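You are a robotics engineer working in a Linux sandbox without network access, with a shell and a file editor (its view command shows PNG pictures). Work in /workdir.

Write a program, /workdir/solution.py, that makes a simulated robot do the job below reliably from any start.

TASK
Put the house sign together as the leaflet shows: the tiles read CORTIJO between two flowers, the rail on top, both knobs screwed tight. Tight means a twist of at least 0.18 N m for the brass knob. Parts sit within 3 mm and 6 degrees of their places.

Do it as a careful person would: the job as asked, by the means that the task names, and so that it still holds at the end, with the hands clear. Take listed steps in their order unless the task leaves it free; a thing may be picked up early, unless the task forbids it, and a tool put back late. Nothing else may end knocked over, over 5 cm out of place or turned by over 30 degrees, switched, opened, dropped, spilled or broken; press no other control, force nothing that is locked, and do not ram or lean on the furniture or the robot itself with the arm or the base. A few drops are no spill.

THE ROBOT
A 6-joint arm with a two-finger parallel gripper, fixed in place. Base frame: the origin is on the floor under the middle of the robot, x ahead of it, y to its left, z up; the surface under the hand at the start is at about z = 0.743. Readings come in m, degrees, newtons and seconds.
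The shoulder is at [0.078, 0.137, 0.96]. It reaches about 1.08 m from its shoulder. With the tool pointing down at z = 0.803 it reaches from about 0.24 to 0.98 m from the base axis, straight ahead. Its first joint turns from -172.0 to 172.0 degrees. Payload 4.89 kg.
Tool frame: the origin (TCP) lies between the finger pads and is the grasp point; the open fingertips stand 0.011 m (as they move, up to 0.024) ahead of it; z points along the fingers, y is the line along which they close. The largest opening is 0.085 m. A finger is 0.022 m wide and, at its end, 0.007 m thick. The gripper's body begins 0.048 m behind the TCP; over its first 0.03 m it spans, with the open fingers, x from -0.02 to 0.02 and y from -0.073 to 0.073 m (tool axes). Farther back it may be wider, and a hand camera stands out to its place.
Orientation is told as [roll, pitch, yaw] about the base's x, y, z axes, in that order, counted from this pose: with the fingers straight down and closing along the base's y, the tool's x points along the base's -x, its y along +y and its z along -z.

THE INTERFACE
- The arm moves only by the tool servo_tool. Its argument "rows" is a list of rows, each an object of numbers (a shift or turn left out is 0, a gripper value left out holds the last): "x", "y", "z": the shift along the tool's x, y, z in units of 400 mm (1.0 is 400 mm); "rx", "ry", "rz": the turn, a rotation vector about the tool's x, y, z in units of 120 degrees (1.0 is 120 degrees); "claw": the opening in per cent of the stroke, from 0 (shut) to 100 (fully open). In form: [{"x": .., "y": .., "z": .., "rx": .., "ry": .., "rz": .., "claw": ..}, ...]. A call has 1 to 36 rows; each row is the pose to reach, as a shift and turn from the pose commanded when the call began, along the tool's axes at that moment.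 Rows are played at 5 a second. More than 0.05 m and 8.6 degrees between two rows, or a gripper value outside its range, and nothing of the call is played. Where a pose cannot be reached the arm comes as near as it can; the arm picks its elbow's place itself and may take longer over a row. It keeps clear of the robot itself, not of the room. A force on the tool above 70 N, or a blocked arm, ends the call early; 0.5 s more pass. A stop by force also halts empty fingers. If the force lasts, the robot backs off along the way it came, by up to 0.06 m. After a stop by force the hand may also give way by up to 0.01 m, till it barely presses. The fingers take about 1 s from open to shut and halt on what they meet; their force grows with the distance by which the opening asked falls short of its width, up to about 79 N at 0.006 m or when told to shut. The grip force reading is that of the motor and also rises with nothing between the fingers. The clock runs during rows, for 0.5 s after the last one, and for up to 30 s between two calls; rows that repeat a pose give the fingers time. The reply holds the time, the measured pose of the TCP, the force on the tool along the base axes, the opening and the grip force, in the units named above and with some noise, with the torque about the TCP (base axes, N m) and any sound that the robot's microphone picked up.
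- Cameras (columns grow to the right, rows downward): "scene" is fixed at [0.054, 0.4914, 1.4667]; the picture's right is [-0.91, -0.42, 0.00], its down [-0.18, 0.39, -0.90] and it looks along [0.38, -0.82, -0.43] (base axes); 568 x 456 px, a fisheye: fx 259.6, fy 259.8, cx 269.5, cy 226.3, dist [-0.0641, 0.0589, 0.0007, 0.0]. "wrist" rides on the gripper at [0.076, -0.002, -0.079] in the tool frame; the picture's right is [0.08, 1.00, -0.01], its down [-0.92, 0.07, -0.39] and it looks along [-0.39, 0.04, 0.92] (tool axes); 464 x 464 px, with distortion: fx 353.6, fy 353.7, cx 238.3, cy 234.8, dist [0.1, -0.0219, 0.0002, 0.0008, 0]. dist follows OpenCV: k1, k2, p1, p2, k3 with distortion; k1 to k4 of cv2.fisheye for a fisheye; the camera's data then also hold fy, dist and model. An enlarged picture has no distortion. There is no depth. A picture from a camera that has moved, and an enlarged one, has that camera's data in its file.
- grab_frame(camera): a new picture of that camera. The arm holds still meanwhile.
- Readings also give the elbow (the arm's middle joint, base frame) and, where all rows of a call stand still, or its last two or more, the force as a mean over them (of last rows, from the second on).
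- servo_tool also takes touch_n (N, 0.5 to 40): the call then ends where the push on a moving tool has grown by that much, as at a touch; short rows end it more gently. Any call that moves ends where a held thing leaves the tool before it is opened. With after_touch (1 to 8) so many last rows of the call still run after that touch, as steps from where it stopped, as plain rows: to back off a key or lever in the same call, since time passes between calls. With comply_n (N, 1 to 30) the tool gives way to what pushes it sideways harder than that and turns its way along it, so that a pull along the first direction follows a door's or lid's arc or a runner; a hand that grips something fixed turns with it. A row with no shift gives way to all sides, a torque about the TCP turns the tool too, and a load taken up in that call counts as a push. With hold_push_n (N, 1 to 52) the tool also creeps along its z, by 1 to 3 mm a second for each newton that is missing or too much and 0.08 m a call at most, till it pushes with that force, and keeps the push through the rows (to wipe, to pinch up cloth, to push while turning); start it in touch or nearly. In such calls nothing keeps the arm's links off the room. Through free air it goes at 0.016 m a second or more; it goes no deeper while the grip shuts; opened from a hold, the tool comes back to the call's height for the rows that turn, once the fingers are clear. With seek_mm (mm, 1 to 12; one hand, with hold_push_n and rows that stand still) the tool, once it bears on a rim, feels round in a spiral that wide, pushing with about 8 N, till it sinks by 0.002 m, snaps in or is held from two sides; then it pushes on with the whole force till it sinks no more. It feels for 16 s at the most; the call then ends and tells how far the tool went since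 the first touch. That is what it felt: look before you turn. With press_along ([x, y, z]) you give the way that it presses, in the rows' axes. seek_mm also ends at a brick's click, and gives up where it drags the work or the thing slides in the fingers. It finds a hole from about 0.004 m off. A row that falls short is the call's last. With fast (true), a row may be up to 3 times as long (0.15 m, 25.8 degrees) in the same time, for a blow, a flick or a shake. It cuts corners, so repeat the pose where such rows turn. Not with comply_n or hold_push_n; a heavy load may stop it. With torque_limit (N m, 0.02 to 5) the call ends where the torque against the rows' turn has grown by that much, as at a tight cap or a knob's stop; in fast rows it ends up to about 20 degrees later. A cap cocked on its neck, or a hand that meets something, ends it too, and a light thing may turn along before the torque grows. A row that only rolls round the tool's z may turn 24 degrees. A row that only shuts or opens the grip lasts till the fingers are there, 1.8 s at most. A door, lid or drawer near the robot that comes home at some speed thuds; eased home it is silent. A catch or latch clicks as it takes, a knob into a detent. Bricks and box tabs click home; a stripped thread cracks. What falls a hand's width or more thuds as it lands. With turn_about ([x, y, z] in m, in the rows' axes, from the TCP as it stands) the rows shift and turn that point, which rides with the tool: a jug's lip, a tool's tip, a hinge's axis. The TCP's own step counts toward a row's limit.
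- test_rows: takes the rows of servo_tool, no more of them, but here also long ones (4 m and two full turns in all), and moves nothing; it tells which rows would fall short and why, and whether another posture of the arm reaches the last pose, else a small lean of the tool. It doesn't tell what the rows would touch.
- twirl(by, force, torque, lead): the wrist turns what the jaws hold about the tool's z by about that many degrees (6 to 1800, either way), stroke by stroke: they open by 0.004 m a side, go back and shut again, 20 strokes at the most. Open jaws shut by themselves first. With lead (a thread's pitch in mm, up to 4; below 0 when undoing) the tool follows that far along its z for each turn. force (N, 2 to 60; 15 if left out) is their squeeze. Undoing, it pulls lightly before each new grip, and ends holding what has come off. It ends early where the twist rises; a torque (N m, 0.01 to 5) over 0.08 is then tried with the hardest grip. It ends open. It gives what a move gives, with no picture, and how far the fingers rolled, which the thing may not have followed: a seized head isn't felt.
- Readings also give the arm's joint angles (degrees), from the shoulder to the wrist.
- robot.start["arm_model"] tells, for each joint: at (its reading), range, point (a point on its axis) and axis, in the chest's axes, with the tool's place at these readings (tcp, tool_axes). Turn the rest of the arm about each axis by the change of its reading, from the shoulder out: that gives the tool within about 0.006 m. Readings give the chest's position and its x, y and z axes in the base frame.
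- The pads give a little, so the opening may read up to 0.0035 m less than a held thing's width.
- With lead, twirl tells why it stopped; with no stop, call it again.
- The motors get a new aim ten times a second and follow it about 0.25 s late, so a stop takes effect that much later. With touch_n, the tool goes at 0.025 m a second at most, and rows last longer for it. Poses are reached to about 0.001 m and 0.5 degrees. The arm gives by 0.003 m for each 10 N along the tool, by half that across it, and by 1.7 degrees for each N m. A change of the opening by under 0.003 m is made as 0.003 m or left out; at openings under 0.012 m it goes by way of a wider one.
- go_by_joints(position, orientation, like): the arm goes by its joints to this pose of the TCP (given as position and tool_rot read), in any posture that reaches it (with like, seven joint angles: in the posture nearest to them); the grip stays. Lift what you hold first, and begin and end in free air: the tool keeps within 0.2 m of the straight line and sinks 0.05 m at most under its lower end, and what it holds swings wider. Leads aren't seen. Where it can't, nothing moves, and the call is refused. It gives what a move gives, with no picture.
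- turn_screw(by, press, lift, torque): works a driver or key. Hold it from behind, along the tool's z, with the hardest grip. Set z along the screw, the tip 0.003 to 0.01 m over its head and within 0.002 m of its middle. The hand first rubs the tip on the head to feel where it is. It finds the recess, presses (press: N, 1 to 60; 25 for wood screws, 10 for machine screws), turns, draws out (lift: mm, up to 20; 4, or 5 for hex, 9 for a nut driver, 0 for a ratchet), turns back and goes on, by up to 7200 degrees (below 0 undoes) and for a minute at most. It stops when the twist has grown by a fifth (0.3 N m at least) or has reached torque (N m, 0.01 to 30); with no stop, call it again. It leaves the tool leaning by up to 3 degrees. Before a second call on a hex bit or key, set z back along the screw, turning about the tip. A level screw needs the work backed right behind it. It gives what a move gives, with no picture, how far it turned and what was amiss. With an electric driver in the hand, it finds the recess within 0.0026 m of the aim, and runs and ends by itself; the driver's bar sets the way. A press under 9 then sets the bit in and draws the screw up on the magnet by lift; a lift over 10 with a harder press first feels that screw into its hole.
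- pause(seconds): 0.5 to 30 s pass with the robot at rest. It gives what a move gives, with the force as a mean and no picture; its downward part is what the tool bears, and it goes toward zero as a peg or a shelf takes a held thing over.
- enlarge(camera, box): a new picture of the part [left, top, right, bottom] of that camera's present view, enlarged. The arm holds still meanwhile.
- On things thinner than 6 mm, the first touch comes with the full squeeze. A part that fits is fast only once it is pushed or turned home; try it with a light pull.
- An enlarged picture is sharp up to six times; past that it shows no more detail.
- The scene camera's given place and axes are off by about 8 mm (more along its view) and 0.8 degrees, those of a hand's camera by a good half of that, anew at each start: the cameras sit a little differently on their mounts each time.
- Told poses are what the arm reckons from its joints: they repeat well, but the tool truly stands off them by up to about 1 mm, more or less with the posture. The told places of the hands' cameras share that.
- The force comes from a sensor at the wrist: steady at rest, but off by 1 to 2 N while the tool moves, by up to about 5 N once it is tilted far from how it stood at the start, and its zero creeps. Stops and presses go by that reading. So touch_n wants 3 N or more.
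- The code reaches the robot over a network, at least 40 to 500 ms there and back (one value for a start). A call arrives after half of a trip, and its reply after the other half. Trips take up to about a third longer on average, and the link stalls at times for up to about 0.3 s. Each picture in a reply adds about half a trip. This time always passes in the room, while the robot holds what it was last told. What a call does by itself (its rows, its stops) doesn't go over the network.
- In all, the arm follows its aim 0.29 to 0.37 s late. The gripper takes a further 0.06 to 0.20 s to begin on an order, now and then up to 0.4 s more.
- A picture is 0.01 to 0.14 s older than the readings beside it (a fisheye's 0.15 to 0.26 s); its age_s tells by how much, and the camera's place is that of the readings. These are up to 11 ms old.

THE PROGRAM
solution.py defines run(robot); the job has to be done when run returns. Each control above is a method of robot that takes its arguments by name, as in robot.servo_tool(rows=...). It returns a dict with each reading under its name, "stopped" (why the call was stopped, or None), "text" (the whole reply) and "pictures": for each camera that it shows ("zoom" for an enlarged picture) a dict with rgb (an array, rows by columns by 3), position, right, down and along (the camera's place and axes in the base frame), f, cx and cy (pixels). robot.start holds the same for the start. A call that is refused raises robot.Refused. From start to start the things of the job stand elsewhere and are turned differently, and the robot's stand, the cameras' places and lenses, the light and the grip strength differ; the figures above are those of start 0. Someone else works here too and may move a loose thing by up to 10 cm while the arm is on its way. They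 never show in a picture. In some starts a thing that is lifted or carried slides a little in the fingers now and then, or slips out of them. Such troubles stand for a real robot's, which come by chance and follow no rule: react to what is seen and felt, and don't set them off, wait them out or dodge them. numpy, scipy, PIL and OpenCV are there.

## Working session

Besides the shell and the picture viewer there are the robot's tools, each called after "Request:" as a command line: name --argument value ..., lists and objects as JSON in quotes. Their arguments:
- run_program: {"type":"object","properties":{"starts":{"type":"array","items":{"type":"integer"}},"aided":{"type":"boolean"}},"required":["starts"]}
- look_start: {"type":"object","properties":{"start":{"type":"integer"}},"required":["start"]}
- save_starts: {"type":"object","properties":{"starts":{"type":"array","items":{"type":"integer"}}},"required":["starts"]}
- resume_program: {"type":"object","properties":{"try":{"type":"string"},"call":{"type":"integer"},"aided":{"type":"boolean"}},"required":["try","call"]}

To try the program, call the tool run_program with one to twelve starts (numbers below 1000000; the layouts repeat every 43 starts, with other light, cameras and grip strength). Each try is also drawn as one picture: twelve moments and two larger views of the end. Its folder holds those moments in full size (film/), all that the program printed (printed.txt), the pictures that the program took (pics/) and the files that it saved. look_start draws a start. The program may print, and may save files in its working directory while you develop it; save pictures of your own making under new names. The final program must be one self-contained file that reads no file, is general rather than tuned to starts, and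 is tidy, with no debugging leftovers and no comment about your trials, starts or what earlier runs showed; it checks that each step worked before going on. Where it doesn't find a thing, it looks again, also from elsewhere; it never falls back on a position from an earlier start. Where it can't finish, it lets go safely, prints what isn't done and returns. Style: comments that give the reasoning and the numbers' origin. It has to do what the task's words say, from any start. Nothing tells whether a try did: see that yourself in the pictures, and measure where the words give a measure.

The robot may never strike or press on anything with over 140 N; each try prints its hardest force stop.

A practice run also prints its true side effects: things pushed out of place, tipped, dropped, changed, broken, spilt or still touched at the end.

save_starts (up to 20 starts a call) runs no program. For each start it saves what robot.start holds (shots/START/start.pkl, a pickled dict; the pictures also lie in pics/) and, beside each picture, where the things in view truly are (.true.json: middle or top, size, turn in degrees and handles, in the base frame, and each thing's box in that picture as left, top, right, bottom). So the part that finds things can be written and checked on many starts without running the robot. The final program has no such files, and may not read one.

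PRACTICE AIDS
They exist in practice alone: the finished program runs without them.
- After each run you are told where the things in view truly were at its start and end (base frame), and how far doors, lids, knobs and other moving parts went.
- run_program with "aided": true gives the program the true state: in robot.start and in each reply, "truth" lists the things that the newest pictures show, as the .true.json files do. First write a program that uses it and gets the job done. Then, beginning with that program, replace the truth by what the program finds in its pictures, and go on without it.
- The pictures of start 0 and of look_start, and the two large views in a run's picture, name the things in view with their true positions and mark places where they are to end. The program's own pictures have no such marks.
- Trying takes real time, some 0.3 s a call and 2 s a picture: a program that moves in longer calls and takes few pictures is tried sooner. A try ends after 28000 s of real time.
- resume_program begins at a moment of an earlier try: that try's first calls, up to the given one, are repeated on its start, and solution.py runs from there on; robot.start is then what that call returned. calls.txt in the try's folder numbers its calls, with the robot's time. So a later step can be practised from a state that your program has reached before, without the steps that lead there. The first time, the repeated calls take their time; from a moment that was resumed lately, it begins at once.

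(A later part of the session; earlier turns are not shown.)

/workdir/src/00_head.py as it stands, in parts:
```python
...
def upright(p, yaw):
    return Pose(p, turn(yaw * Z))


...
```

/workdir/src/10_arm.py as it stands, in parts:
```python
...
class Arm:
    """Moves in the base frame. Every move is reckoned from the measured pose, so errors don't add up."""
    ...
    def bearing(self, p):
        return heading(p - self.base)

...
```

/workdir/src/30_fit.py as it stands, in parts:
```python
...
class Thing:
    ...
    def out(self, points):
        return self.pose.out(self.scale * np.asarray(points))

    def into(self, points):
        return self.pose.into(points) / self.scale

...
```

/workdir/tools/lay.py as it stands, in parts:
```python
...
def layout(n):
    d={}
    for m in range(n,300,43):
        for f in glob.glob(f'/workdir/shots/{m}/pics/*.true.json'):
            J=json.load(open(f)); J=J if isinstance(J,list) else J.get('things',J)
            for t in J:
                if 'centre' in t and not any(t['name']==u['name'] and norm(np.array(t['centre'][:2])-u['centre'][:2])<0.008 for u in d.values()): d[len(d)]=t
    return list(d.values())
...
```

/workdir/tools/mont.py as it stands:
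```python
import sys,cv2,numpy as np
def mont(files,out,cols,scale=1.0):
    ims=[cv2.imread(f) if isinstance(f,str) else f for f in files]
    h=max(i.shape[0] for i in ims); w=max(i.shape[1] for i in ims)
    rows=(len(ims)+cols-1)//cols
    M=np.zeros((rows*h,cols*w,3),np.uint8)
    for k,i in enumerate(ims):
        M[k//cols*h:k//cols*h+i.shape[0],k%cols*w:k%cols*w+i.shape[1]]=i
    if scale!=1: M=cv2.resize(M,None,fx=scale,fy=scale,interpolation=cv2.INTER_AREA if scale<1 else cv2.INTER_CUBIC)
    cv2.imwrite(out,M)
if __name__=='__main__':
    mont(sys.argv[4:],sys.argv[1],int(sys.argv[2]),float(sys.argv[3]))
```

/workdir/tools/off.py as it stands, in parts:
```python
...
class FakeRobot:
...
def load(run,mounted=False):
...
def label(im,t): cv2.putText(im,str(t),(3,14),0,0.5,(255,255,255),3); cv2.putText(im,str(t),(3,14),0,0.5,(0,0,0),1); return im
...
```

```bash
cd /workdir && cat dev/hooks.py dev/exp1.py dev/exp3.py dev/exp5.py dev/exp6.py dev/exp7.py
```

```text
# ---- development hooks
import pickle, time, traceback
SHOTS=[]; TAG=['']
_look=Lens.look
def look(self,*a,**k):
    rob=self.arm.robot; box={}
    class P:
        def enlarge(s,**kk): box['r']=rob.enlarge(**kk); return box['r']
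    self.arm.robot=P()
    try: v=_look(self,*a,**k)
    finally: self.arm.robot=rob
    st=[f.name for f in traceback.extract_stack()[:-1]]
    SHOTS.append(dict(pic=box['r']['pictures']['zoom'],truth=box['r'].get('truth'),tool=(v.tool.p,v.tool.R),opening=self.arm.opening,mount=(self.mount.p,self.mount.R),tag=TAG[0],stack=st[-5:]))
    v.index=len(SHOTS)-1
    return v
Lens.look=look
def save(**extra): pickle.dump(dict(shots=SHOTS,**extra),open('shots.pkl','wb'))
def T(r,name): return [t for t in r['truth'] if name in t['name']]
def show(a,tag=''):
    r=a.reply
    print(tag,r['clock'],r['position'],r['tool_rot'],'F',r.get('mean force',r['contact_force']),'T',r['torque'],'w',r['gripper_width'],r['grip_force'],{k:v for k,v in r.items() if k not in ('mean force','clock','position','tool_rot','contact_force','torque','gripper_width','grip_force','stopped','text','joint angles','elbow','chest position','chest axes','truth','pictures','arm_model') and not k.startswith('joints allow')} or '')
np.set_printoptions(suppress=True,precision=4,linewidth=170)
SURVEY=[(0.5,-20,.36,0,10),(0.5,0,.36,0,10),(0.72,18,.36,0,10),(0.72,-16,.36,0,10),(0.75,10,.25,-90,0),(0.62,-6,.33,85,10),(0.82,10,.33,150,0),(0.82,-10,.33,155,0)]
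def ease(a,P,hs):
    for h in hs:
        Q=P.shifted(h*MM*Z); a.move(Q); print('   ease',h,(a.pose.p-Q.p)*1000,np.round(turn_of(a.pose.R@Q.R.T),2))
def run(robot):
    a=Arm(robot); L=Lens(a)
    try: job(robot,a,L)
    finally: save()
def job(robot,a,L):
    f=T(robot.start,'frame')[0]; c=np.array(f['centre']); z0=f['foot_top_z'][0]; s=f['size'][0]/.385
    az=a.bearing(c); TAG[0]='survey'; V=[]
    for r,d,z,y,p in SURVEY:
        a.move(Pose(a.around(r,az+d,z0+z),pointing(az+d+y,p)),rest=1); V.append(L.look())
    zt=calibrate(L,V,c,0.74); print('table',zt,z0,'mount',L.mount.p.tolist(),turn_of(L.mount.R).tolist())
    allt={}
    for sh in SHOTS:
        for t in sh['truth']: allt[t['name']+str(np.round(t['centre'],2))]=t
    mk=lambda sh,t,dz=0: fit(Thing(sh,upright([*t['centre'][:2],t['foot_top_z'][0]+zt-z0+dz],t['yaw']),s,t['name'].split()[-2]),V,(4,2,1.2),(10,10,0,0,0,10*(sh is not KNOB),0.03*(sh is FRAME)))
    frame=mk(FRAME,f); s=frame.scale; print('frame',frame.pose.p,frame.pose.yaw,s)
    tiles=[mk(TILE,t) for t in allt.values() if t['name'].endswith('tile')]
    rail=[mk(RAIL,t,RAIL_LIP*MM*s) for t in allt.values() if 'rail' in t['name']][0]
    knobs=[mk(KNOB,t) for t in allt.values() if 'brass knob' in t['name']]
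    print('rail',rail.pose.p,rail.pose.yaw,'knobs',[k.pose.p for k in knobs])
    high=zt+0.19
    TAG[0]='pockets'
    for x in (-0.1,0,0.1):
        P=frame.out([x,0,0.02]); a.move(L.aimed(P,pointing(frame.pose.yaw-90,0),0.26,row=-0.35),rest=1); L.look(P,0.06)
    for k,name in enumerate('flower c o r t i j o flower'.split()):
        t=[t for t in tiles if t.name==name][0]; tiles.remove(t)
        seat=frame.pose*Pose(np.array([(k-4)*PITCH,0,POCKET_FLOOR])*MM*s)
        G=[Pose([0,0,TILE_HEIGHT*MM*s+0.004],pointing(y)) for y in (0,180)]
        g=min(G,key=lambda g:max(abs(a.posture(t.pose*g)[2]),abs(a.posture(seat*g)[2])))
        a.move(a.pose.at_height(max(high,a.pose.p[2])),(t.pose*g).at_height(high),(t.pose*g).shifted(0.04*Z),opening=0.02,rest=1)
        TAG[0]='pregrasp'; v=L.look(t.corners(),0.015); p0=t.pose; fit(t,[v],(3,1.5,1),others=tiles); print(name,'look',(t.pose.p-p0.p)*1000,'%.2f'%t.match)
        a.move(t.pose*g,step=0.01); a.grip(0); show(a,'grip')
        hold=a.pose.inverse()*t.pose; hold=Pose(hold.p*[1,0,1],g.inverse().R)
        a.move(a.pose.shifted(0.02*Z),step=0.007); a.move(a.pose.at_height(high),(seat*hold.inverse()).at_height(high),(seat*hold.inverse()).shifted(0.04*Z),rest=2); show(a,'over')
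        TAG[0]='inhand'; L.look(); h=t.moved(a.pose*hold); v=L.look(h.corners(),0.004)
        fit(h,[v],(3,1.5,1),(3,1,3,1,3,1,0),axes=a.pose.R); h2=a.pose.inverse()*h.pose; print('  inhand',(h2.p-hold.p)*1000,turn_of(h2.R@hold.R.T),h.match)
        P=seat*hold.inverse(); ease(a,P,(34,29))
        a.move(P.shifted(-0.004*Z),step=0.002,touch_n=4); show(a,'touch'); print('  short by',seat.R.T@(a.pose.p-P.p)*1000, a.feel())
        a.grip(0.02); a.move(a.pose.shifted(0.05*Z),step=0.015); TAG[0]='placed'; v=L.look(t.moved(seat).corners(),0.02)
        h=fit(t.moved(seat),[v],(3,1.5,1)); print('  placed',seat.into(h.pose.p)*1000,h.match)
    print('STATE',a.reply['clock'])
def run(robot):
    a=Arm(robot); L=Lens(a)
    try: job(robot,a,L)
    finally: save()
def job(robot,a,L):
    zt=0.7352; L.mount=Pose([0.0024075,0.0009347,0.0034034],turn([0.2184,-0.3757,0.3306])); L.doubt=MM; s=1.04397
    frame=Thing(FRAME,upright([0.4751,0.6814,0.7352],127.74),s); rail=Thing(RAIL,upright([0.3223,0.6702,0.7404],-31.79+180),s)
    high=zt+0.19; a.move(a.pose.at_height(high),opening=0.036)
    for t,h in ((frame,POST_TOP),(rail,RAIL_THICK)):
        V=[]; TAG[0]='ends'
        for e in (-1,1):
            P=t.out(np.array([e*STUD,0,h])*MM); a.move(L.aimed(P,pointing(t.pose.yaw-180,0),0.2,row=-0.42),rest=1); V.append(L.look(P,0.04))
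        p0=t.pose; fit(t,V,(3,1.5,1),(10,10,0,0,0,10,0.01)); print('refit',(t.pose.p-p0.p)*1000,t.pose.yaw-p0.yaw,t.scale,t.match)
    g=Pose([0,0,tip_reach(0.018)+0.002-RAIL_LIP*MM*s],pointing(180))
    a.move((rail.pose*g).at_height(high),(rail.pose*g).shifted(0.03*Z)); a.move(rail.pose*g,step=0.006,touch_n=6); f0=a.feel(); show(a,'down'); a.grip(0); show(a,'grip')
    hold=a.pose.inverse()*rail.pose; print('hold',hold.p*1000,turn_of(hold.R@g.R)); hold=Pose(hold.p*[1,0,1],g.inverse().R)
    a.move(a.pose.shifted(0.02*Z),step=0.007); a.feel(); show(a,'lifted')
    seat=frame.pose*Pose(POST_TOP*MM*s*Z); P=seat*hold.inverse()
    a.move(a.pose.at_height(high),P.at_height(high),P.shifted(0.035*Z),step=0.03,rest=2); TAG[0]='inhand'; v=L.look()
    h=fit(rail.moved(a.pose*hold),[v],(2,1),(0,1,0,0,0,1,0),axes=a.pose.R); h2=a.pose.inverse()*h.pose; print('  inhand',(h2.p-hold.p)*1000,turn_of(h2.R@hold.R.T),h.match)
    for dx,dy,dr in ((0,0,0),(1,0,0),(-1,0,0),(0,1,0),(0,-1,0),(2,0,0),(-2,0,0),(0,2,0),(0,-2,0),(0,0,.5),(0,0,-.5),(0,1.5,.5),(0,0,0)):
        Q=P.shifted(seat.R@[dx*MM,dy*MM,0]).turned(dr*Z)
        a.move(Q.shifted(0.028*Z)); a.move(Q.shifted(0.022*Z),rest=2); f0=a.force; t0=np.array(a.reply['torque'])
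        print('try',dx,dy,dr,'holes',seat.into((a.pose*hold).out([[-STUD*MM*s,0,0],[STUD*MM*s,0,0]])).ravel().round(4)*1000)
        a.move(a.pose.shifted(-0.012*Z),step=0.001,touch_n=5); a.feel()
        print('      ->',a.reply['stopped'],seat.into((a.pose*hold).out([[-STUD*MM*s,0,0],[STUD*MM*s,0,0]])).ravel().round(4)*1000,'F',((a.force-f0)@seat.R).round(1),'T',((a.reply['torque']-t0)@seat.R).round(2))
        a.move(a.pose.at_height(P.p[2]+0.028),step=0.005)
    L.look()
def run(robot):
    a=Arm(robot); L=Lens(a)
    try: job(robot,a,L)
    finally: save()
def job(robot,a,L):
    zt=0.7352; L.mount=Pose([0.0024075,0.0009347,0.0034034],turn([0.2184,-0.3757,0.3306])); L.doubt=MM; s=1.04397
    frame=Thing(FRAME,upright([0.4751,0.6808,0.7352],127.74),s); high=zt+0.19
    seat=frame.pose*Pose(POST_TOP*MM*s*Z)
    a.move(a.pose.shifted(-0.032*Z),step=0.0015,touch_n=6); a.feel(); show(a,'rail down'); print('short',a.pose.p[2]-0.0208-seat.p[2])
    a.grip(0.036); a.move(a.pose.at_height(high),step=0.02)
    rail=Thing(RAIL,seat,s); V=[]; TAG[0]='railends'
    for e in (-1,1):
        P=rail.out(np.array([e*STUD,0,8])*MM)
        for y in (-180,-90):
            a.move(L.aimed(P,pointing(frame.pose.yaw+y,0),0.18,row=-0.2),rest=1); V.append(L.look(P,0.03))
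    fit(rail,V,(3,1.5,1),(10,10,3,0,1,10,0)); print('rail',seat.into(rail.pose.p)*1000,turn_of(seat.R.T@rail.pose.R),rail.match)
    for e,p in ((-1,[0.7499,0.4016]),(1,[0.7769,0.3456])):
        k=Thing(KNOB,upright([*p,zt],0),s); gz=tip_reach(0.025)+0.003
        G=Pose(k.pose.p+gz*Z,pointing(30)); a.move(a.pose.at_height(high),G.at_height(high),G.shifted(0.05*Z),opening=0.045,rest=1)
        TAG[0]='knobpre'; v=L.look(k.corners(),0.01); fit(k,[v],(3,1.5,1),(10,10,0,0,0,0,0)); print('knob',k.pose.p,k.match)
        G=Pose(k.pose.p+gz*Z,pointing(30)); a.move(G,step=0.005,touch_n=6); a.grip(0); show(a,'grip')
        hold=a.pose.inverse()*k.pose; print('hold',hold.p*1000)
        top=rail.out(np.array([e*STUD,0,RAIL_THICK])*MM); P=Pose(top+hold.p[2]*Z,pointing(a.bearing(top)+90))
        a.move(a.pose.at_height(high),P.at_height(high),P.shifted(0.025*Z),rest=2); show(a,'over')
        TAG[0]='knobhand'; h=k.moved(a.pose*hold); v=L.look(h.corners(),0.006); fit(h,[v],(3,1.5,1),(3,3,0,0,0,0,0),axes=a.pose.R); hold=a.pose.inverse()*h.pose; print('inhand',hold.p*1000,h.match)
        P=Pose(top-P.R@hold.p,P.R); a.move(P.shifted(0.014*Z)); print('err',((a.pose*hold).p-top)*1000)
        a.move(a.pose.shifted(-0.014*Z),step=0.001,touch_n=4); a.feel(); show(a,'touch'); print('err',((a.pose*hold).p-top)*1000)
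        L.look(h.corners(),0.006); print([ (t['centre'],t['yaw']) for t in SHOTS[-1]['truth'] if 'brass knob' in t['name']])
        def tk(tag):
            TAG[0]=tag; v=L.look(top+0.015*Z,0.03); h=fit(k.moved(upright(top+0.002*Z,0)),[v],(4,2,1),(3,3,3,0,0,0,0))
            print('   ',tag,[(t['centre'],t['yaw'],t['tilt'],t['foot_top_z']) for t in SHOTS[-1]['truth'] if 'brass knob' in t['name'] and norm(np.array(t['centre'])-top)<.05 or 'frame' in t['name']],'fit',(h.pose.p-top)*1000,'%.2f'%h.match)
        if e<0:
            r=a.note(robot.twirl(by=1800,lead=1.0,force=10)); show(a,'twirl'); print(r['stopped'],'err',((a.pose*hold).p-top)*1000,a.roll); tk('twirled')
        else:
            for i in range(7):
                a.grip(0.036); tk('open'); roll(a,-165-a.roll,23)
                a.move(Pose(top+(hold.p[2]+0.001)*Z,pointing(a.pose.yaw+180))); a.grip(0.0245); show(a,'soft')
                roll(a,330,10,torque_limit=0.1); show(a,'stroke'); print(a.reply['stopped'],a.roll)
                if a.reply['stopped']: break
            a.grip(0.036); tk('snug')
        roll(a,-100-a.roll,23); a.move(Pose(top+(hold.p[2])*Z,pointing(a.pose.yaw+180))); a.feel(); show(a,'zero'); a.grip(0); show(a,'hard')
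        for i in range(25):
            roll(a,2,2); a.feel(); print('  ',a.roll,a.reply['torque'],a.force,a.opening)
            if a.reply['torque'][2]>0.45: break
        a.grip(0.045); tk('tight'); a.move(a.pose.at_height(high),step=0.02)
def roll(a,by,step,**o):
    n=int(np.ceil(abs(by)/step)); a.note(a.robot.servo_tool(rows=[dict(rz=by*(i+1)/n/120) for i in range(n)],**o))
def run(robot):
    a=Arm(robot); L=Lens(a)
    try: job(robot,a,L)
    finally: save()
def job(robot,a,L):
    zt=0.7352; L.mount=Pose([0.0024075,0.0009347,0.0034034],turn([0.2184,-0.3757,0.3306])); L.doubt=MM; s=1.04397
    top=np.array([0.578,0.5485,0.816]); k=Thing(KNOB,upright(top,0),s)
    def tk(tag,dz):
        TAG[0]=tag; v=L.look(top+0.015*Z,0.03); h=fit(k.moved(upright(top+dz*Z,0)),[v],(4,2,1),(3,3,3,0,0,0,0))
        print('   ',tag,[(t['centre'],t['yaw'],t['tilt'],t['foot_top_z']) for t in SHOTS[-1]['truth'] if 'brass knob' in t['name'] and norm(np.array(t['centre'])-top)<.05 or 'frame' in t['name']],'fit',(h.pose.p-top)*1000,'%.2f'%h.match)
    for i in range(7):
        a.grip(0.036); roll(a,-165-a.roll,23); tk('open',(3.5-i)*MM)
        a.move(Pose(top+0.028*Z,pointing(a.pose.yaw+180))); a.grip(0.0245); show(a,'soft')
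        roll(a,330,10,torque_limit=0.1); show(a,'stroke'); print(a.reply['stopped'],a.roll)
        if a.reply['stopped']: break
    a.feel(); show(a,'after'); a.grip(0.036); tk('snug',0)
    roll(a,-100-a.roll,23); a.move(Pose(top+0.028*Z,pointing(a.pose.yaw+180))); a.feel(); show(a,'zero'); a.grip(0); show(a,'hard')
    for i in range(10):
        roll(a,-4,2); print('  ',a.roll,a.reply['torque'][2],end='')
    print(); tk('undone',0)
    for i in range(35):
        roll(a,2,2); print('  ',a.roll,a.reply['torque'][2],end='')
        if a.reply['torque'][2]>0.55: break
    print(); a.feel(); show(a,'end'); a.grip(0.045); tk('tight',0); a.move(a.pose.shifted(0.06*Z),step=0.02)
def roll(a,by,step,**o):
    n=int(np.ceil(abs(by)/step)); a.note(a.robot.servo_tool(rows=[dict(rz=by*(i+1)/n/120) for i in range(n)],**o))
def run(robot):
    a=Arm(robot); L=Lens(a)
    try: job(robot,a,L)
    finally: save()
def job(robot,a,L):
    zt=0.7352; L.mount=Pose([0.0024075,0.0009347,0.0034034],turn([0.2184,-0.3757,0.3306])); L.doubt=MM; s=1.04397
    top=np.array([0.578,0.5485,0.816]); k=Thing(KNOB,upright(top,0),s)
    def tk(tag,dz):
        TAG[0]=tag; v=L.look(top+0.015*Z,0.03); h=fit(k.moved(upright(top+dz*Z,0)),[v],(4,2,1),(3,3,3,0,0,0,0))
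        print('   ',tag,[(t['centre'],t['yaw'],t['tilt'],t['foot_top_z']) for t in SHOTS[-1]['truth'] if 'brass knob' in t['name'] and norm(np.array(t['centre'])-top)<.05 or 'frame' in t['name']],'fit',(h.pose.p-top)*1000,'%.2f'%h.match)
    roll(a,-165-a.roll,23); a.move(Pose(top+0.028*Z,pointing(a.pose.yaw+180)),step=0.02); a.feel(); show(a,'zero'); a.grip(0); show(a,'hard')
    roll(a,130,5,torque_limit=0.1); show(a,'pre')
    for i in range(40):
        roll(a,1.5,2); print('  ',a.roll,a.reply['torque'][2],end='')
        if a.reply['torque'][2]>0.5: break
    print(); a.feel(); show(a,'end'); a.note(robot.pause(seconds=3)); show(a,'later'); tk('tight',0)
    for i in range(12):
        roll(a,-1.5,2); print('  ',a.roll,a.reply['torque'][2],end='')
    print(); tk('undone',0)
    for g,st,lim in ((0.0245,10,0.1),(0.0245,23,0.1),(0,3,0.1)):
        a.grip(0); roll(a,-80,6); a.grip(0.036); a.grip(g); show(a,'soft')
        roll(a,min(36*st,160),st,torque_limit=lim); show(a,'stroke'); print(a.roll); tk('after',0)
    a.grip(0.045); a.move(a.pose.shifted(0.06*Z),step=0.02)
def roll(a,by,step,**o):
    n=int(np.ceil(abs(by)/step)); a.note(a.robot.servo_tool(rows=[dict(rz=by*(i+1)/n/120) for i in range(n)],**o))
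```

```bash
cd /workdir && cat tools/off.py tools/lay.py dev/collect.py; python -c "
import sys; sys.path.insert(0,'tools')
from lay import layout
import pprint
pprint.pprint(layout(10))
" | head -60
```

```text
"""offline harness: loads src/*.py into this namespace and rebuilds Views from shots.pkl"""
import glob,pickle,sys,os,json,time
sys.path.insert(0,'/workdir/tools')
from mont import mont
for _f in sorted(glob.glob('/workdir/src/*.py')): exec(compile(open(_f).read(),_f,'exec'))
np.set_printoptions(suppress=True,precision=2,linewidth=170)
class FakeRobot:
    def __init__(s,n): s.start=pickle.load(open(f'/workdir/shots/{n}/start.pkl','rb'))
    def grab_frame(s,camera): return s.start
def load(run,mounted=False):
    n=int(run.rstrip('/').split('start')[1].split('_')[0])
    a=Arm(FakeRobot(n if os.path.exists(f'/workdir/shots/{n}') else 0)); L=Lens(a)
    D=pickle.load(open(run+'/shots.pkl','rb')); V=[]
    if mounted: L.mount=Pose(*D['shots'][-1]['mount']); L.doubt=1*MM
    for i,s in enumerate(D['shots']):
        v=View(s['pic'],L,Pose(*s['tool']),s['opening']); v.tag=s['tag']; v.truth=s['truth']; v.stack=s['stack']; v.index=i; v.opening=s['opening']; V.append(v)
    L.bracket=V[0].tool.inverse()*V[0].told; L.D=D
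    return a,L,V
def truths(V):
    d={}
    for v in V:
        for t in v.truth or []: d[t['name']+str(np.round(t['centre'],2))]=t
    return list(d.values())
def bgr(v,gamma=1,mask=False):
    im=(255*(np.clip(v.rgb if hasattr(v,'rgb') else v,0,255)[...,::-1]/255.)**gamma).astype(np.uint8).copy()
    if mask: cv2.drawContours(im,cv2.findContours(v.clear,cv2.RETR_LIST,cv2.CHAIN_APPROX_NONE)[0],-1,(255,255,0),1)
    return im
def gray(a,lo,hi): return np.clip((a-lo)/(hi-lo)*255,0,255).astype(np.uint8)[...,None].repeat(3,2)
def label(im,t): cv2.putText(im,str(t),(3,14),0,0.5,(255,255,255),3); cv2.putText(im,str(t),(3,14),0,0.5,(0,0,0),1); return im
def draw(v,things,k=1,gamma=1,crop=None,col=(0,255,0)):
    im=cv2.resize(bgr(v,gamma),None,fx=k,fy=k,interpolation=cv2.INTER_CUBIC)
    for t in things:
        P,_=t.shape.edges(t.into(v.pose.p))
        for u in v.project(t.out(P)):
            if abs(u).max()<1e4: cv2.circle(im,tuple(np.rint(((u+.5)*k-.5)*8).astype(int)),9,col,-1,cv2.LINE_AA,3)
    return im
def load8(n):
    a,L,V=load(f'runs/008_start{n}'); p,R,z=pickle.load(open('tools/M008.pkl','rb'))[n]; L.mount=Pose(p,R); return a,L,V,z
def from_truth(t,s):
    c=np.array(t['centre']); z=t['foot_top_z'][0]; n=t['name']
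    if 'frame' in n: return Thing(FRAME,upright([*c[:2],z],t['yaw']),s,n)
    if n.endswith('tile'): return Thing(TILE,upright([*c[:2],z],t['yaw']),s,n.split()[-2])
    if 'rail' in n: return Thing(RAIL,upright([*c[:2],z+RAIL_LIP*MM*s],t['yaw']),s,n)
    if 'knob' in n:
        if t['tilt']<45: return Thing(KNOB,upright([*c[:2],z],t['yaw']),s,n)
import sys; sys.path.insert(0,'/workdir/tools')
from off import *
def layout(n):
    d={}
    for m in range(n,300,43):
        for f in glob.glob(f'/workdir/shots/{m}/pics/*.true.json'):
            J=json.load(open(f)); J=J if isinstance(J,list) else J.get('things',J)
            for t in J:
                if 'centre' in t and not any(t['name']==u['name'] and norm(np.array(t['centre'][:2])-u['centre'][:2])<0.008 for u in d.values()): d[len(d)]=t
    return list(d.values())
if __name__=='__main__':
    a=Arm(FakeRobot(0))
    for n in range(40):
        T=layout(n); g=lambda k:[t for t in T if k in t['name']]
        if not g('frame'): print(n,'none'); continue
        f=g('frame')[0]; s=f['size'][0]/.385; F=from_truth(f,s); st=a.radius(F.out([[-STUD*MM,0,0],[STUD*MM,0,0]]))
        rel=lambda t:(wrap(2*(t['yaw']-a.bearing(np.array(t['centre']))))/2)
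        o='%2d fr %.2f %3d st %.2f'%(n,a.radius(F.pose.p),rel(f),st.max())
        for t in g('rail'): o+=' | rail %.2f %3d'%(a.radius(np.array(t['centre'])),rel(t))
        tl=[t for t in T if t['name'].endswith('tile')]
        if tl: t=max(tl,key=lambda t:a.radius(np.array(t['centre']))); o+=' | %d tile %.2f %3d'%(len(tl),a.radius(np.array(t['centre'])),rel(t))
        o+=' | kn '+' '.join('%.2f%s'%(a.radius(np.array(t['centre'])),'L' if t['tilt']>45 else '') for t in g('brass knob'))
        print(o)
def run(robot):
    a=Arm(robot); L=Lens(a)
    try: collect(robot,a,L)
    finally: save()
def collect(robot,a,L):
    f=T(robot.start,'frame')[0]; c=np.array(f['centre']); z0=f['foot_top_z'][0]
    b=a.bearing(a.pose.p); TAG[0]='pan'
    w=a.around(0.42,b,1.38)
    for y in (0,50,-50):
        R=pointing(b+y,24); a.move(Pose(w+a.hand*R[:,2],R),rest=1); L.look()
    az=a.bearing(c); TAG[0]='survey'
    for r,d,z,y,p in SURVEY:
        P=Pose(a.around(r,az+d,z0+z),pointing(az+d+y,p))
        ok=a.move(P,rest=1); L.look()
        if not ok or norm(a.pose.p-P.p)>0.004: show(a,'bad')
    print('posture',a.posture(a.pose),a.reply['joint angles'])
    allt={}
    for s in SHOTS:
        for t in s['truth']: allt[t['name']+str(np.round(t['centre'],2))]=t
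    for t in allt.values():
        P=np.array(t['centre']); b=a.bearing(P)
        if 'knob' in t['name']:
            TAG[0]='knob'
            for y,p in ((-60,0),(20,10)):
                a.move(L.aimed(P,pointing(b+y,p),0.28),rest=1); L.look(P,0.035)
        if 'leaflet' in t['name']:
            TAG[0]='leaflet'; print(t)
            a.move(L.aimed(P,pointing(b,35),0.5),rest=1); L.look(P,0.2)
        if 'holder' in t['name']:
            TAG[0]='holder'; P=P+0.03*Z
            n=t['yaw']+90
            if abs(wrap(n-b))>90: n+=180
            for y in (n,n+180):
                for p,dy in [(p,dy) for p in (20,15,10,5,0,-5,-10,-15,-20) for dy in (0,15,-15)]:
                    Q=L.aimed(P,pointing(y+dy,p),0.27,row=0.0 if p>5 else 0.12)
                    if a.reaches(Q): break
                a.move(Q,rest=1); L.look([P+towards(t['yaw'])*t['size'][0]/2*k for k in (-1,1)],0.01)
                if norm(a.pose.p-Q.p)>0.004: show(a,'bad')
SURVEY=[(0.5,-20,.36,0,10),(0.5,0,.36,0,10),(0.5,22,.36,0,10),(0.72,18,.36,0,10),(0.72,0,.36,0,10),(0.72,-16,.36,0,10),
 (0.82,-6,.33,-85,5),(0.62,-6,.33,-85,5),(0.75,10,.25,-90,0),(0.62,6,.33,85,10),(0.84,8,.33,80,15),(0.82,20,.33,150,0),(0.82,2,.33,155,0),(0.82,-14,.33,155,0)]
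[{'box': [119, 207, 247, 459],
  'centre': [0.722, 0.226, 0.773],
  'foot_top_z': [0.731, 0.815],
  'name': 'iron sign frame',
  'size': [0.363, 0.066, 0.084],
  'tilt': 0,
  'yaw': 20.0},
 {'centre': [0.666, -0.046, 0.765],
  'foot_top_z': [0.736, 0.793],
  'name': 'flower tile',
  'size': [0.029, 0.007, 0.056],
  'tilt': 0,
  'yaw': 60.0},
 {'box': [317, 394, 347, 431],
  'centre': [0.826, 0.425, 0.765],
  'foot_top_z': [0.737, 0.793],
  'name': 'letter c tile',
  'size': [0.029, 0.007, 0.056],
  'tilt': 0,
  'yaw': 109.0},
 {'centre': [0.789, 0.482, 0.765],
  'foot_top_z': [0.737, 0.793],
  'name': 'letter o tile',
  'size': [0.029, 0.007, 0.056],
  'tilt': 0,
  'yaw': 104.0},
 {'centre': [0.706, 0.025, 0.765],
  'foot_top_z': [0.736, 0.793],
  'name': 'letter r tile',
  'size': [0.029, 0.007, 0.056],
  'tilt': 0,
  'yaw': -119.0},
 {'box': [-12, 294, -4, 303],
  'centre': [0.686, -0.01, 0.765],
  'foot_top_z': [0.736, 0.793],
  'name': 'letter t tile',
  'size': [0.029, 0.007, 0.056],
  'tilt': 0,
  'yaw': -117.0},
 {'box': [288, 398, 316, 434],
  'centre': [0.838, 0.385, 0.765],
  'foot_top_z': [0.737, 0.793],
  'name': 'letter i tile',
  'size': [0.029, 0.007, 0.056],
  'tilt': 0,
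  'yaw': 105.0},
 {'centre': [0.791, 0.544, 0.765],
  'foot_top_z': [0.737, 0.793],
  'name': 'letter j tile',
  'size': [0.029, 0.007, 0.056],
  'tilt': 0,
  'yaw': 105.0},
 {'box': [346, 392, 359, 427],
  'centre': [0.815, 0.464, 0.765],
  'foot_top_z': [0.737, 0.793],
  'name': 'letter o tile',
  'size': [0.029, 0.007, 0.056],
  'tilt': 0,
  'yaw': 106.0},
 {'box': [48, 327, 73, 363],
```

View /workdir/start0/pics/000_scene.png

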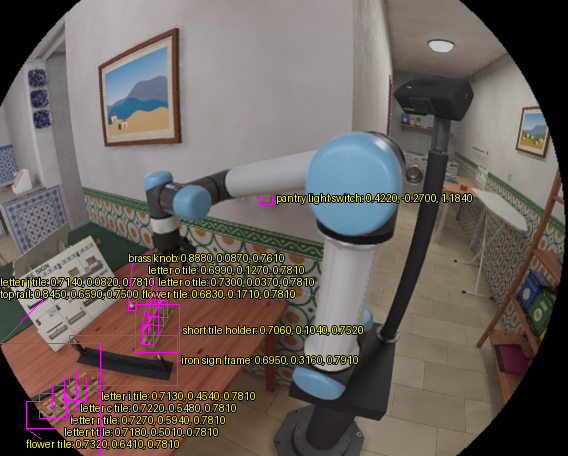

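View /workdir/start0/pics/000_wrist.png

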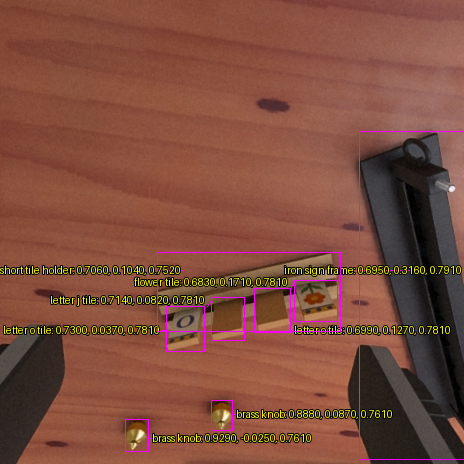

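```bash
cd /workdir && python tools/lay.py; python - <<'E'
import pickle,pprint
s=pickle.load(open('/workdir/shots/0/start.pkl','rb'))
pprint.pprint(s['arm_model'],width=170,compact=True)
print([k for k in s])
E
```

```text
 0 fr 0.71   0 st 0.88 | rail 1.02  30 | 9 tile 0.93  37 | kn 0.83 0.87
 1 fr 0.66 -20 st 0.82 | rail 0.95  60 | 9 tile 0.93  60 | kn 0.72 0.70L
 2 fr 0.84  59 st 0.94 | rail 0.80  57 | 9 tile 0.70  30 | kn 0.72 0.82L
 3 fr 0.81  59 st 0.91 | rail 0.90  59 | 8 tile 0.82  43 | kn 0.77 0.66L
 4 fr 0.77 -45 st 0.88 | rail 0.98  17 | 9 tile 0.90  33 | kn 0.84 0.91
 5 fr 0.83  87 st 0.85 | rail 0.91  36 | 9 tile 0.76  43 | kn 0.67 0.74
 6 fr 0.80  69 st 0.87 | rail 0.72  79 | 9 tile 0.69  57 | kn 0.80 0.80
 7 fr 0.86  88 st 0.88 | rail 0.86  76 | 9 tile 0.70  62 | kn 0.63L 0.83
 8 fr 0.58 -39 st 0.70 | rail 0.90  63 | 9 tile 0.81  68 | kn 0.72 0.76L
 9 fr 0.85 -88 st 0.87 | rail 0.97  38 | 9 tile 0.80  24 | kn 0.73L 0.85
10 fr 0.70   1 st 0.85 | rail 1.01  56 | 9 tile 0.91  68 | kn 0.83 0.73
11 fr 0.70 -35 st 0.84 | rail 1.00  43 | 9 tile 0.87  20 | kn 0.80 0.73
12 fr 0.62 -34 st 0.76 | rail 0.87  39 | 9 tile 0.82  17 | kn 0.79L 0.72
13 fr 0.83  81 st 0.87 | rail 0.88  57 | 9 tile 0.71  72 | kn 0.78 0.78L
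14 fr 0.86  68 st 0.94 | rail 0.88  53 | 9 tile 0.75  29 | kn 0.79 0.70
15 fr 0.78 -84 st 0.81 | rail 0.95  71 | 9 tile 0.80  42 | kn 0.64 0.66L
16 fr 0.94  56 st 1.03 | rail 0.90  43 | 9 tile 0.89  24 | kn 0.74 0.66L
17 fr 0.86  75 st 0.91 | rail 0.76  81 | 9 tile 0.64  74 | kn 0.77 0.87L
18 fr 0.72 -41 st 0.85 | rail 1.03  24 | 9 tile 0.92  37 | kn 0.79 0.82
19 fr 0.83  72 st 0.90 | rail 0.91  51 | 9 tile 0.80  49 | kn 0.66 0.76L
20 fr 0.83  69 st 0.90 | rail 1.01  59 | 9 tile 0.73 -76 | kn 0.81 0.59
21 fr 0.72  -9 st 0.88 | rail 0.99  68 | 9 tile 0.92 -73 | kn 0.77 0.89
22 fr 0.84  74 st 0.90 | rail 0.87  55 | 9 tile 0.82  19 | kn 0.74
23 fr 0.68 -10 st 0.84 | rail 0.95  73 | 9 tile 0.92  42 | kn 0.63 0.66L
24 fr 0.62 -14 st 0.77 | rail 0.89  14 | 9 tile 0.76  50 | kn 0.68L 0.77
25 fr 0.86  73 st 0.92 | rail 0.94  31 | 9 tile 0.75  77 | kn 0.70 0.72L
26 fr 0.83  66 st 0.91 | rail 0.92  32 | 9 tile 0.65  61 | kn 0.70 0.70
27 fr 0.86  63 st 0.93 | rail 0.89  24 | 9 tile 0.81  29 | kn 0.79L 0.67
28 fr 0.84  82 st 0.87 | rail 0.97  34 | 9 tile 0.83  28 | kn 0.74L
29 fr 0.85  89 st 0.86 | rail 0.76  67 | 9 tile 0.70  83 | kn 0.88
30 fr 0.79  82 st 0.82 | rail 0.93  72 | 9 tile 0.68  -1 | kn 0.67L
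31 fr 0.75 -38 st 0.88 | rail 0.95  53 | 9 tile 0.92  21 | kn 0.77L 0.88L
32 fr 0.66 -15 st 0.83 | rail 0.94  22 | 9 tile 0.85  60 | kn 0.63 0.76L
33 fr 0.84  60 st 0.92 | rail 1.02  44 | 9 tile 0.95  -3 | kn 0.76L
34 fr 0.83  62 st 0.92 | rail 0.93  46 | 8 tile 0.76  49 | kn 0.84 0.75
35 fr 0.84  68 st 0.91 | rail 0.77  72 | 9 tile 0.66  51 | kn 0.64 0.81L
36 fr 0.70 -33 st 0.83 | rail 1.04  49 | 9 tile 0.92  45 | kn 0.89 0.74L
37 fr 0.68 -21 st 0.84 | rail 0.95  51 | 9 tile 0.76  52 | kn 0.78
38 fr 0.85  75 st 0.90 | rail 0.87  64 | 9 tile 0.83  48 | kn 0.75 0.78L
39 fr 0.84  80 st 0.88 | rail 1.02  21 | 9 tile 0.85  14 | kn 0.76 0.70L
{'at': [-7.67, 0.85, 0.0, 105.35, 106.14, 89.96, -7.68],
 'axis': [[0.0, 0.0, 1.0], [0.1336, 0.991, 0.0], [0.0, 0.0, 0.0], [0.1336, 0.991, 0.0], [-0.1336, -0.991, 0.0], [-0.991, 0.1336, 0.001], [-0.0009, 0.0008, -1.0]],
 'point': [[0.06, 0.0, 0.0], [0.0784, 0.1368, 0.0], [0.0784, 0.1368, 0.0], [0.0671, 0.0061, 0.425], [0.4402, -0.0442, 0.3156], [0.4572, 0.0817, 0.3156],
           [0.5562, 0.0684, 0.2155]],
 'range': [[-170.0, 170.0], [-95.0, 112.0], [0.0, 0.0], [2.0, 164.0], [-66.0, 273.0], [-170.0, 170.0], [-175.0, 175.0]],
 'slides': [False, False, False, False, False, False, False],
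 'tcp': [0.5561, 0.0685, 0.0735],
 'tool_axes': [[-1.0, 0.0, 0.0009], [0.0, 1.0, 0.0008], [-0.0009, 0.0008, -1.0]]}
['stopped', 'text', 'clock', 'position', 'tool_rot', 'contact_force', 'torque', 'gripper_width', 'grip_force', 'joint angles', 'elbow', 'chest position', 'chest axes', 'pictures', 'arm_model']
```

```bash
cd /workdir && cat > /tmp/plan.py <<'E'
import sys; sys.path.insert(0,'/workdir/tools')
from lay import *
a=Arm(FakeRobot(0))
ims=[]
for n in range(40):
    T=layout(n); f=[t for t in T if 'frame' in t['name']]
    im=np.full((300,360,3),255,np.uint8)
    az=a.bearing(np.array(f[0]['centre'])) if f else 20
    B=upright(a.base,az)
    px=lambda p:(np.array([180,400])-B.into(p)[...,1::-1]*330).astype(np.int32)
    cv2.circle(im,(180,400),int(.92*330),(200,200,200))
    for t in T:
        c=np.array(t['centre']); nm=t['name']
        if c[2]>1.0 or c[2]<0.7: continue
        col=(0,0,0) if 'frame' in nm else (255,0,0) if nm.endswith('tile') else (0,0,255) if 'rail' in nm else ((0,160,0) if t['tilt']<45 else (255,0,255)) if 'knob' in nm else (150,150,150)
        sx,sy=t['size'][:2]
        P=upright(c,t['yaw']).out([[sx/2*i,sy/2*j,0] for i,j in ((1,1),(1,-1),(-1,-1),(-1,1))])
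        cv2.polylines(im,[px(P)],True,col,1)
    ims.append(label(im,n))
cv2.imwrite('/tmp/lay1.png',np.vstack([np.hstack(ims[i:i+5]) for i in range(0,20,5)]))
cv2.imwrite('/tmp/lay2.png',np.vstack([np.hstack(ims[i:i+5]) for i in range(20,40,5)]))
import collections
print(collections.Counter(t['name'] for n in range(40) for t in layout(n)))
E
python /tmp/plan.py
```

```text
Counter({'flower tile': 80, 'letter o tile': 80, 'brass knob': 74, 'iron sign frame': 40, 'letter c tile': 40, 'letter i tile': 40, 'letter j tile': 40, 'top rail': 40, 'letter r tile': 39, 'letter t tile': 39, 'short tile holder': 31, 'long tile holder': 15, 'pantry light switch': 11, 'kitchen light switch': 10})
```

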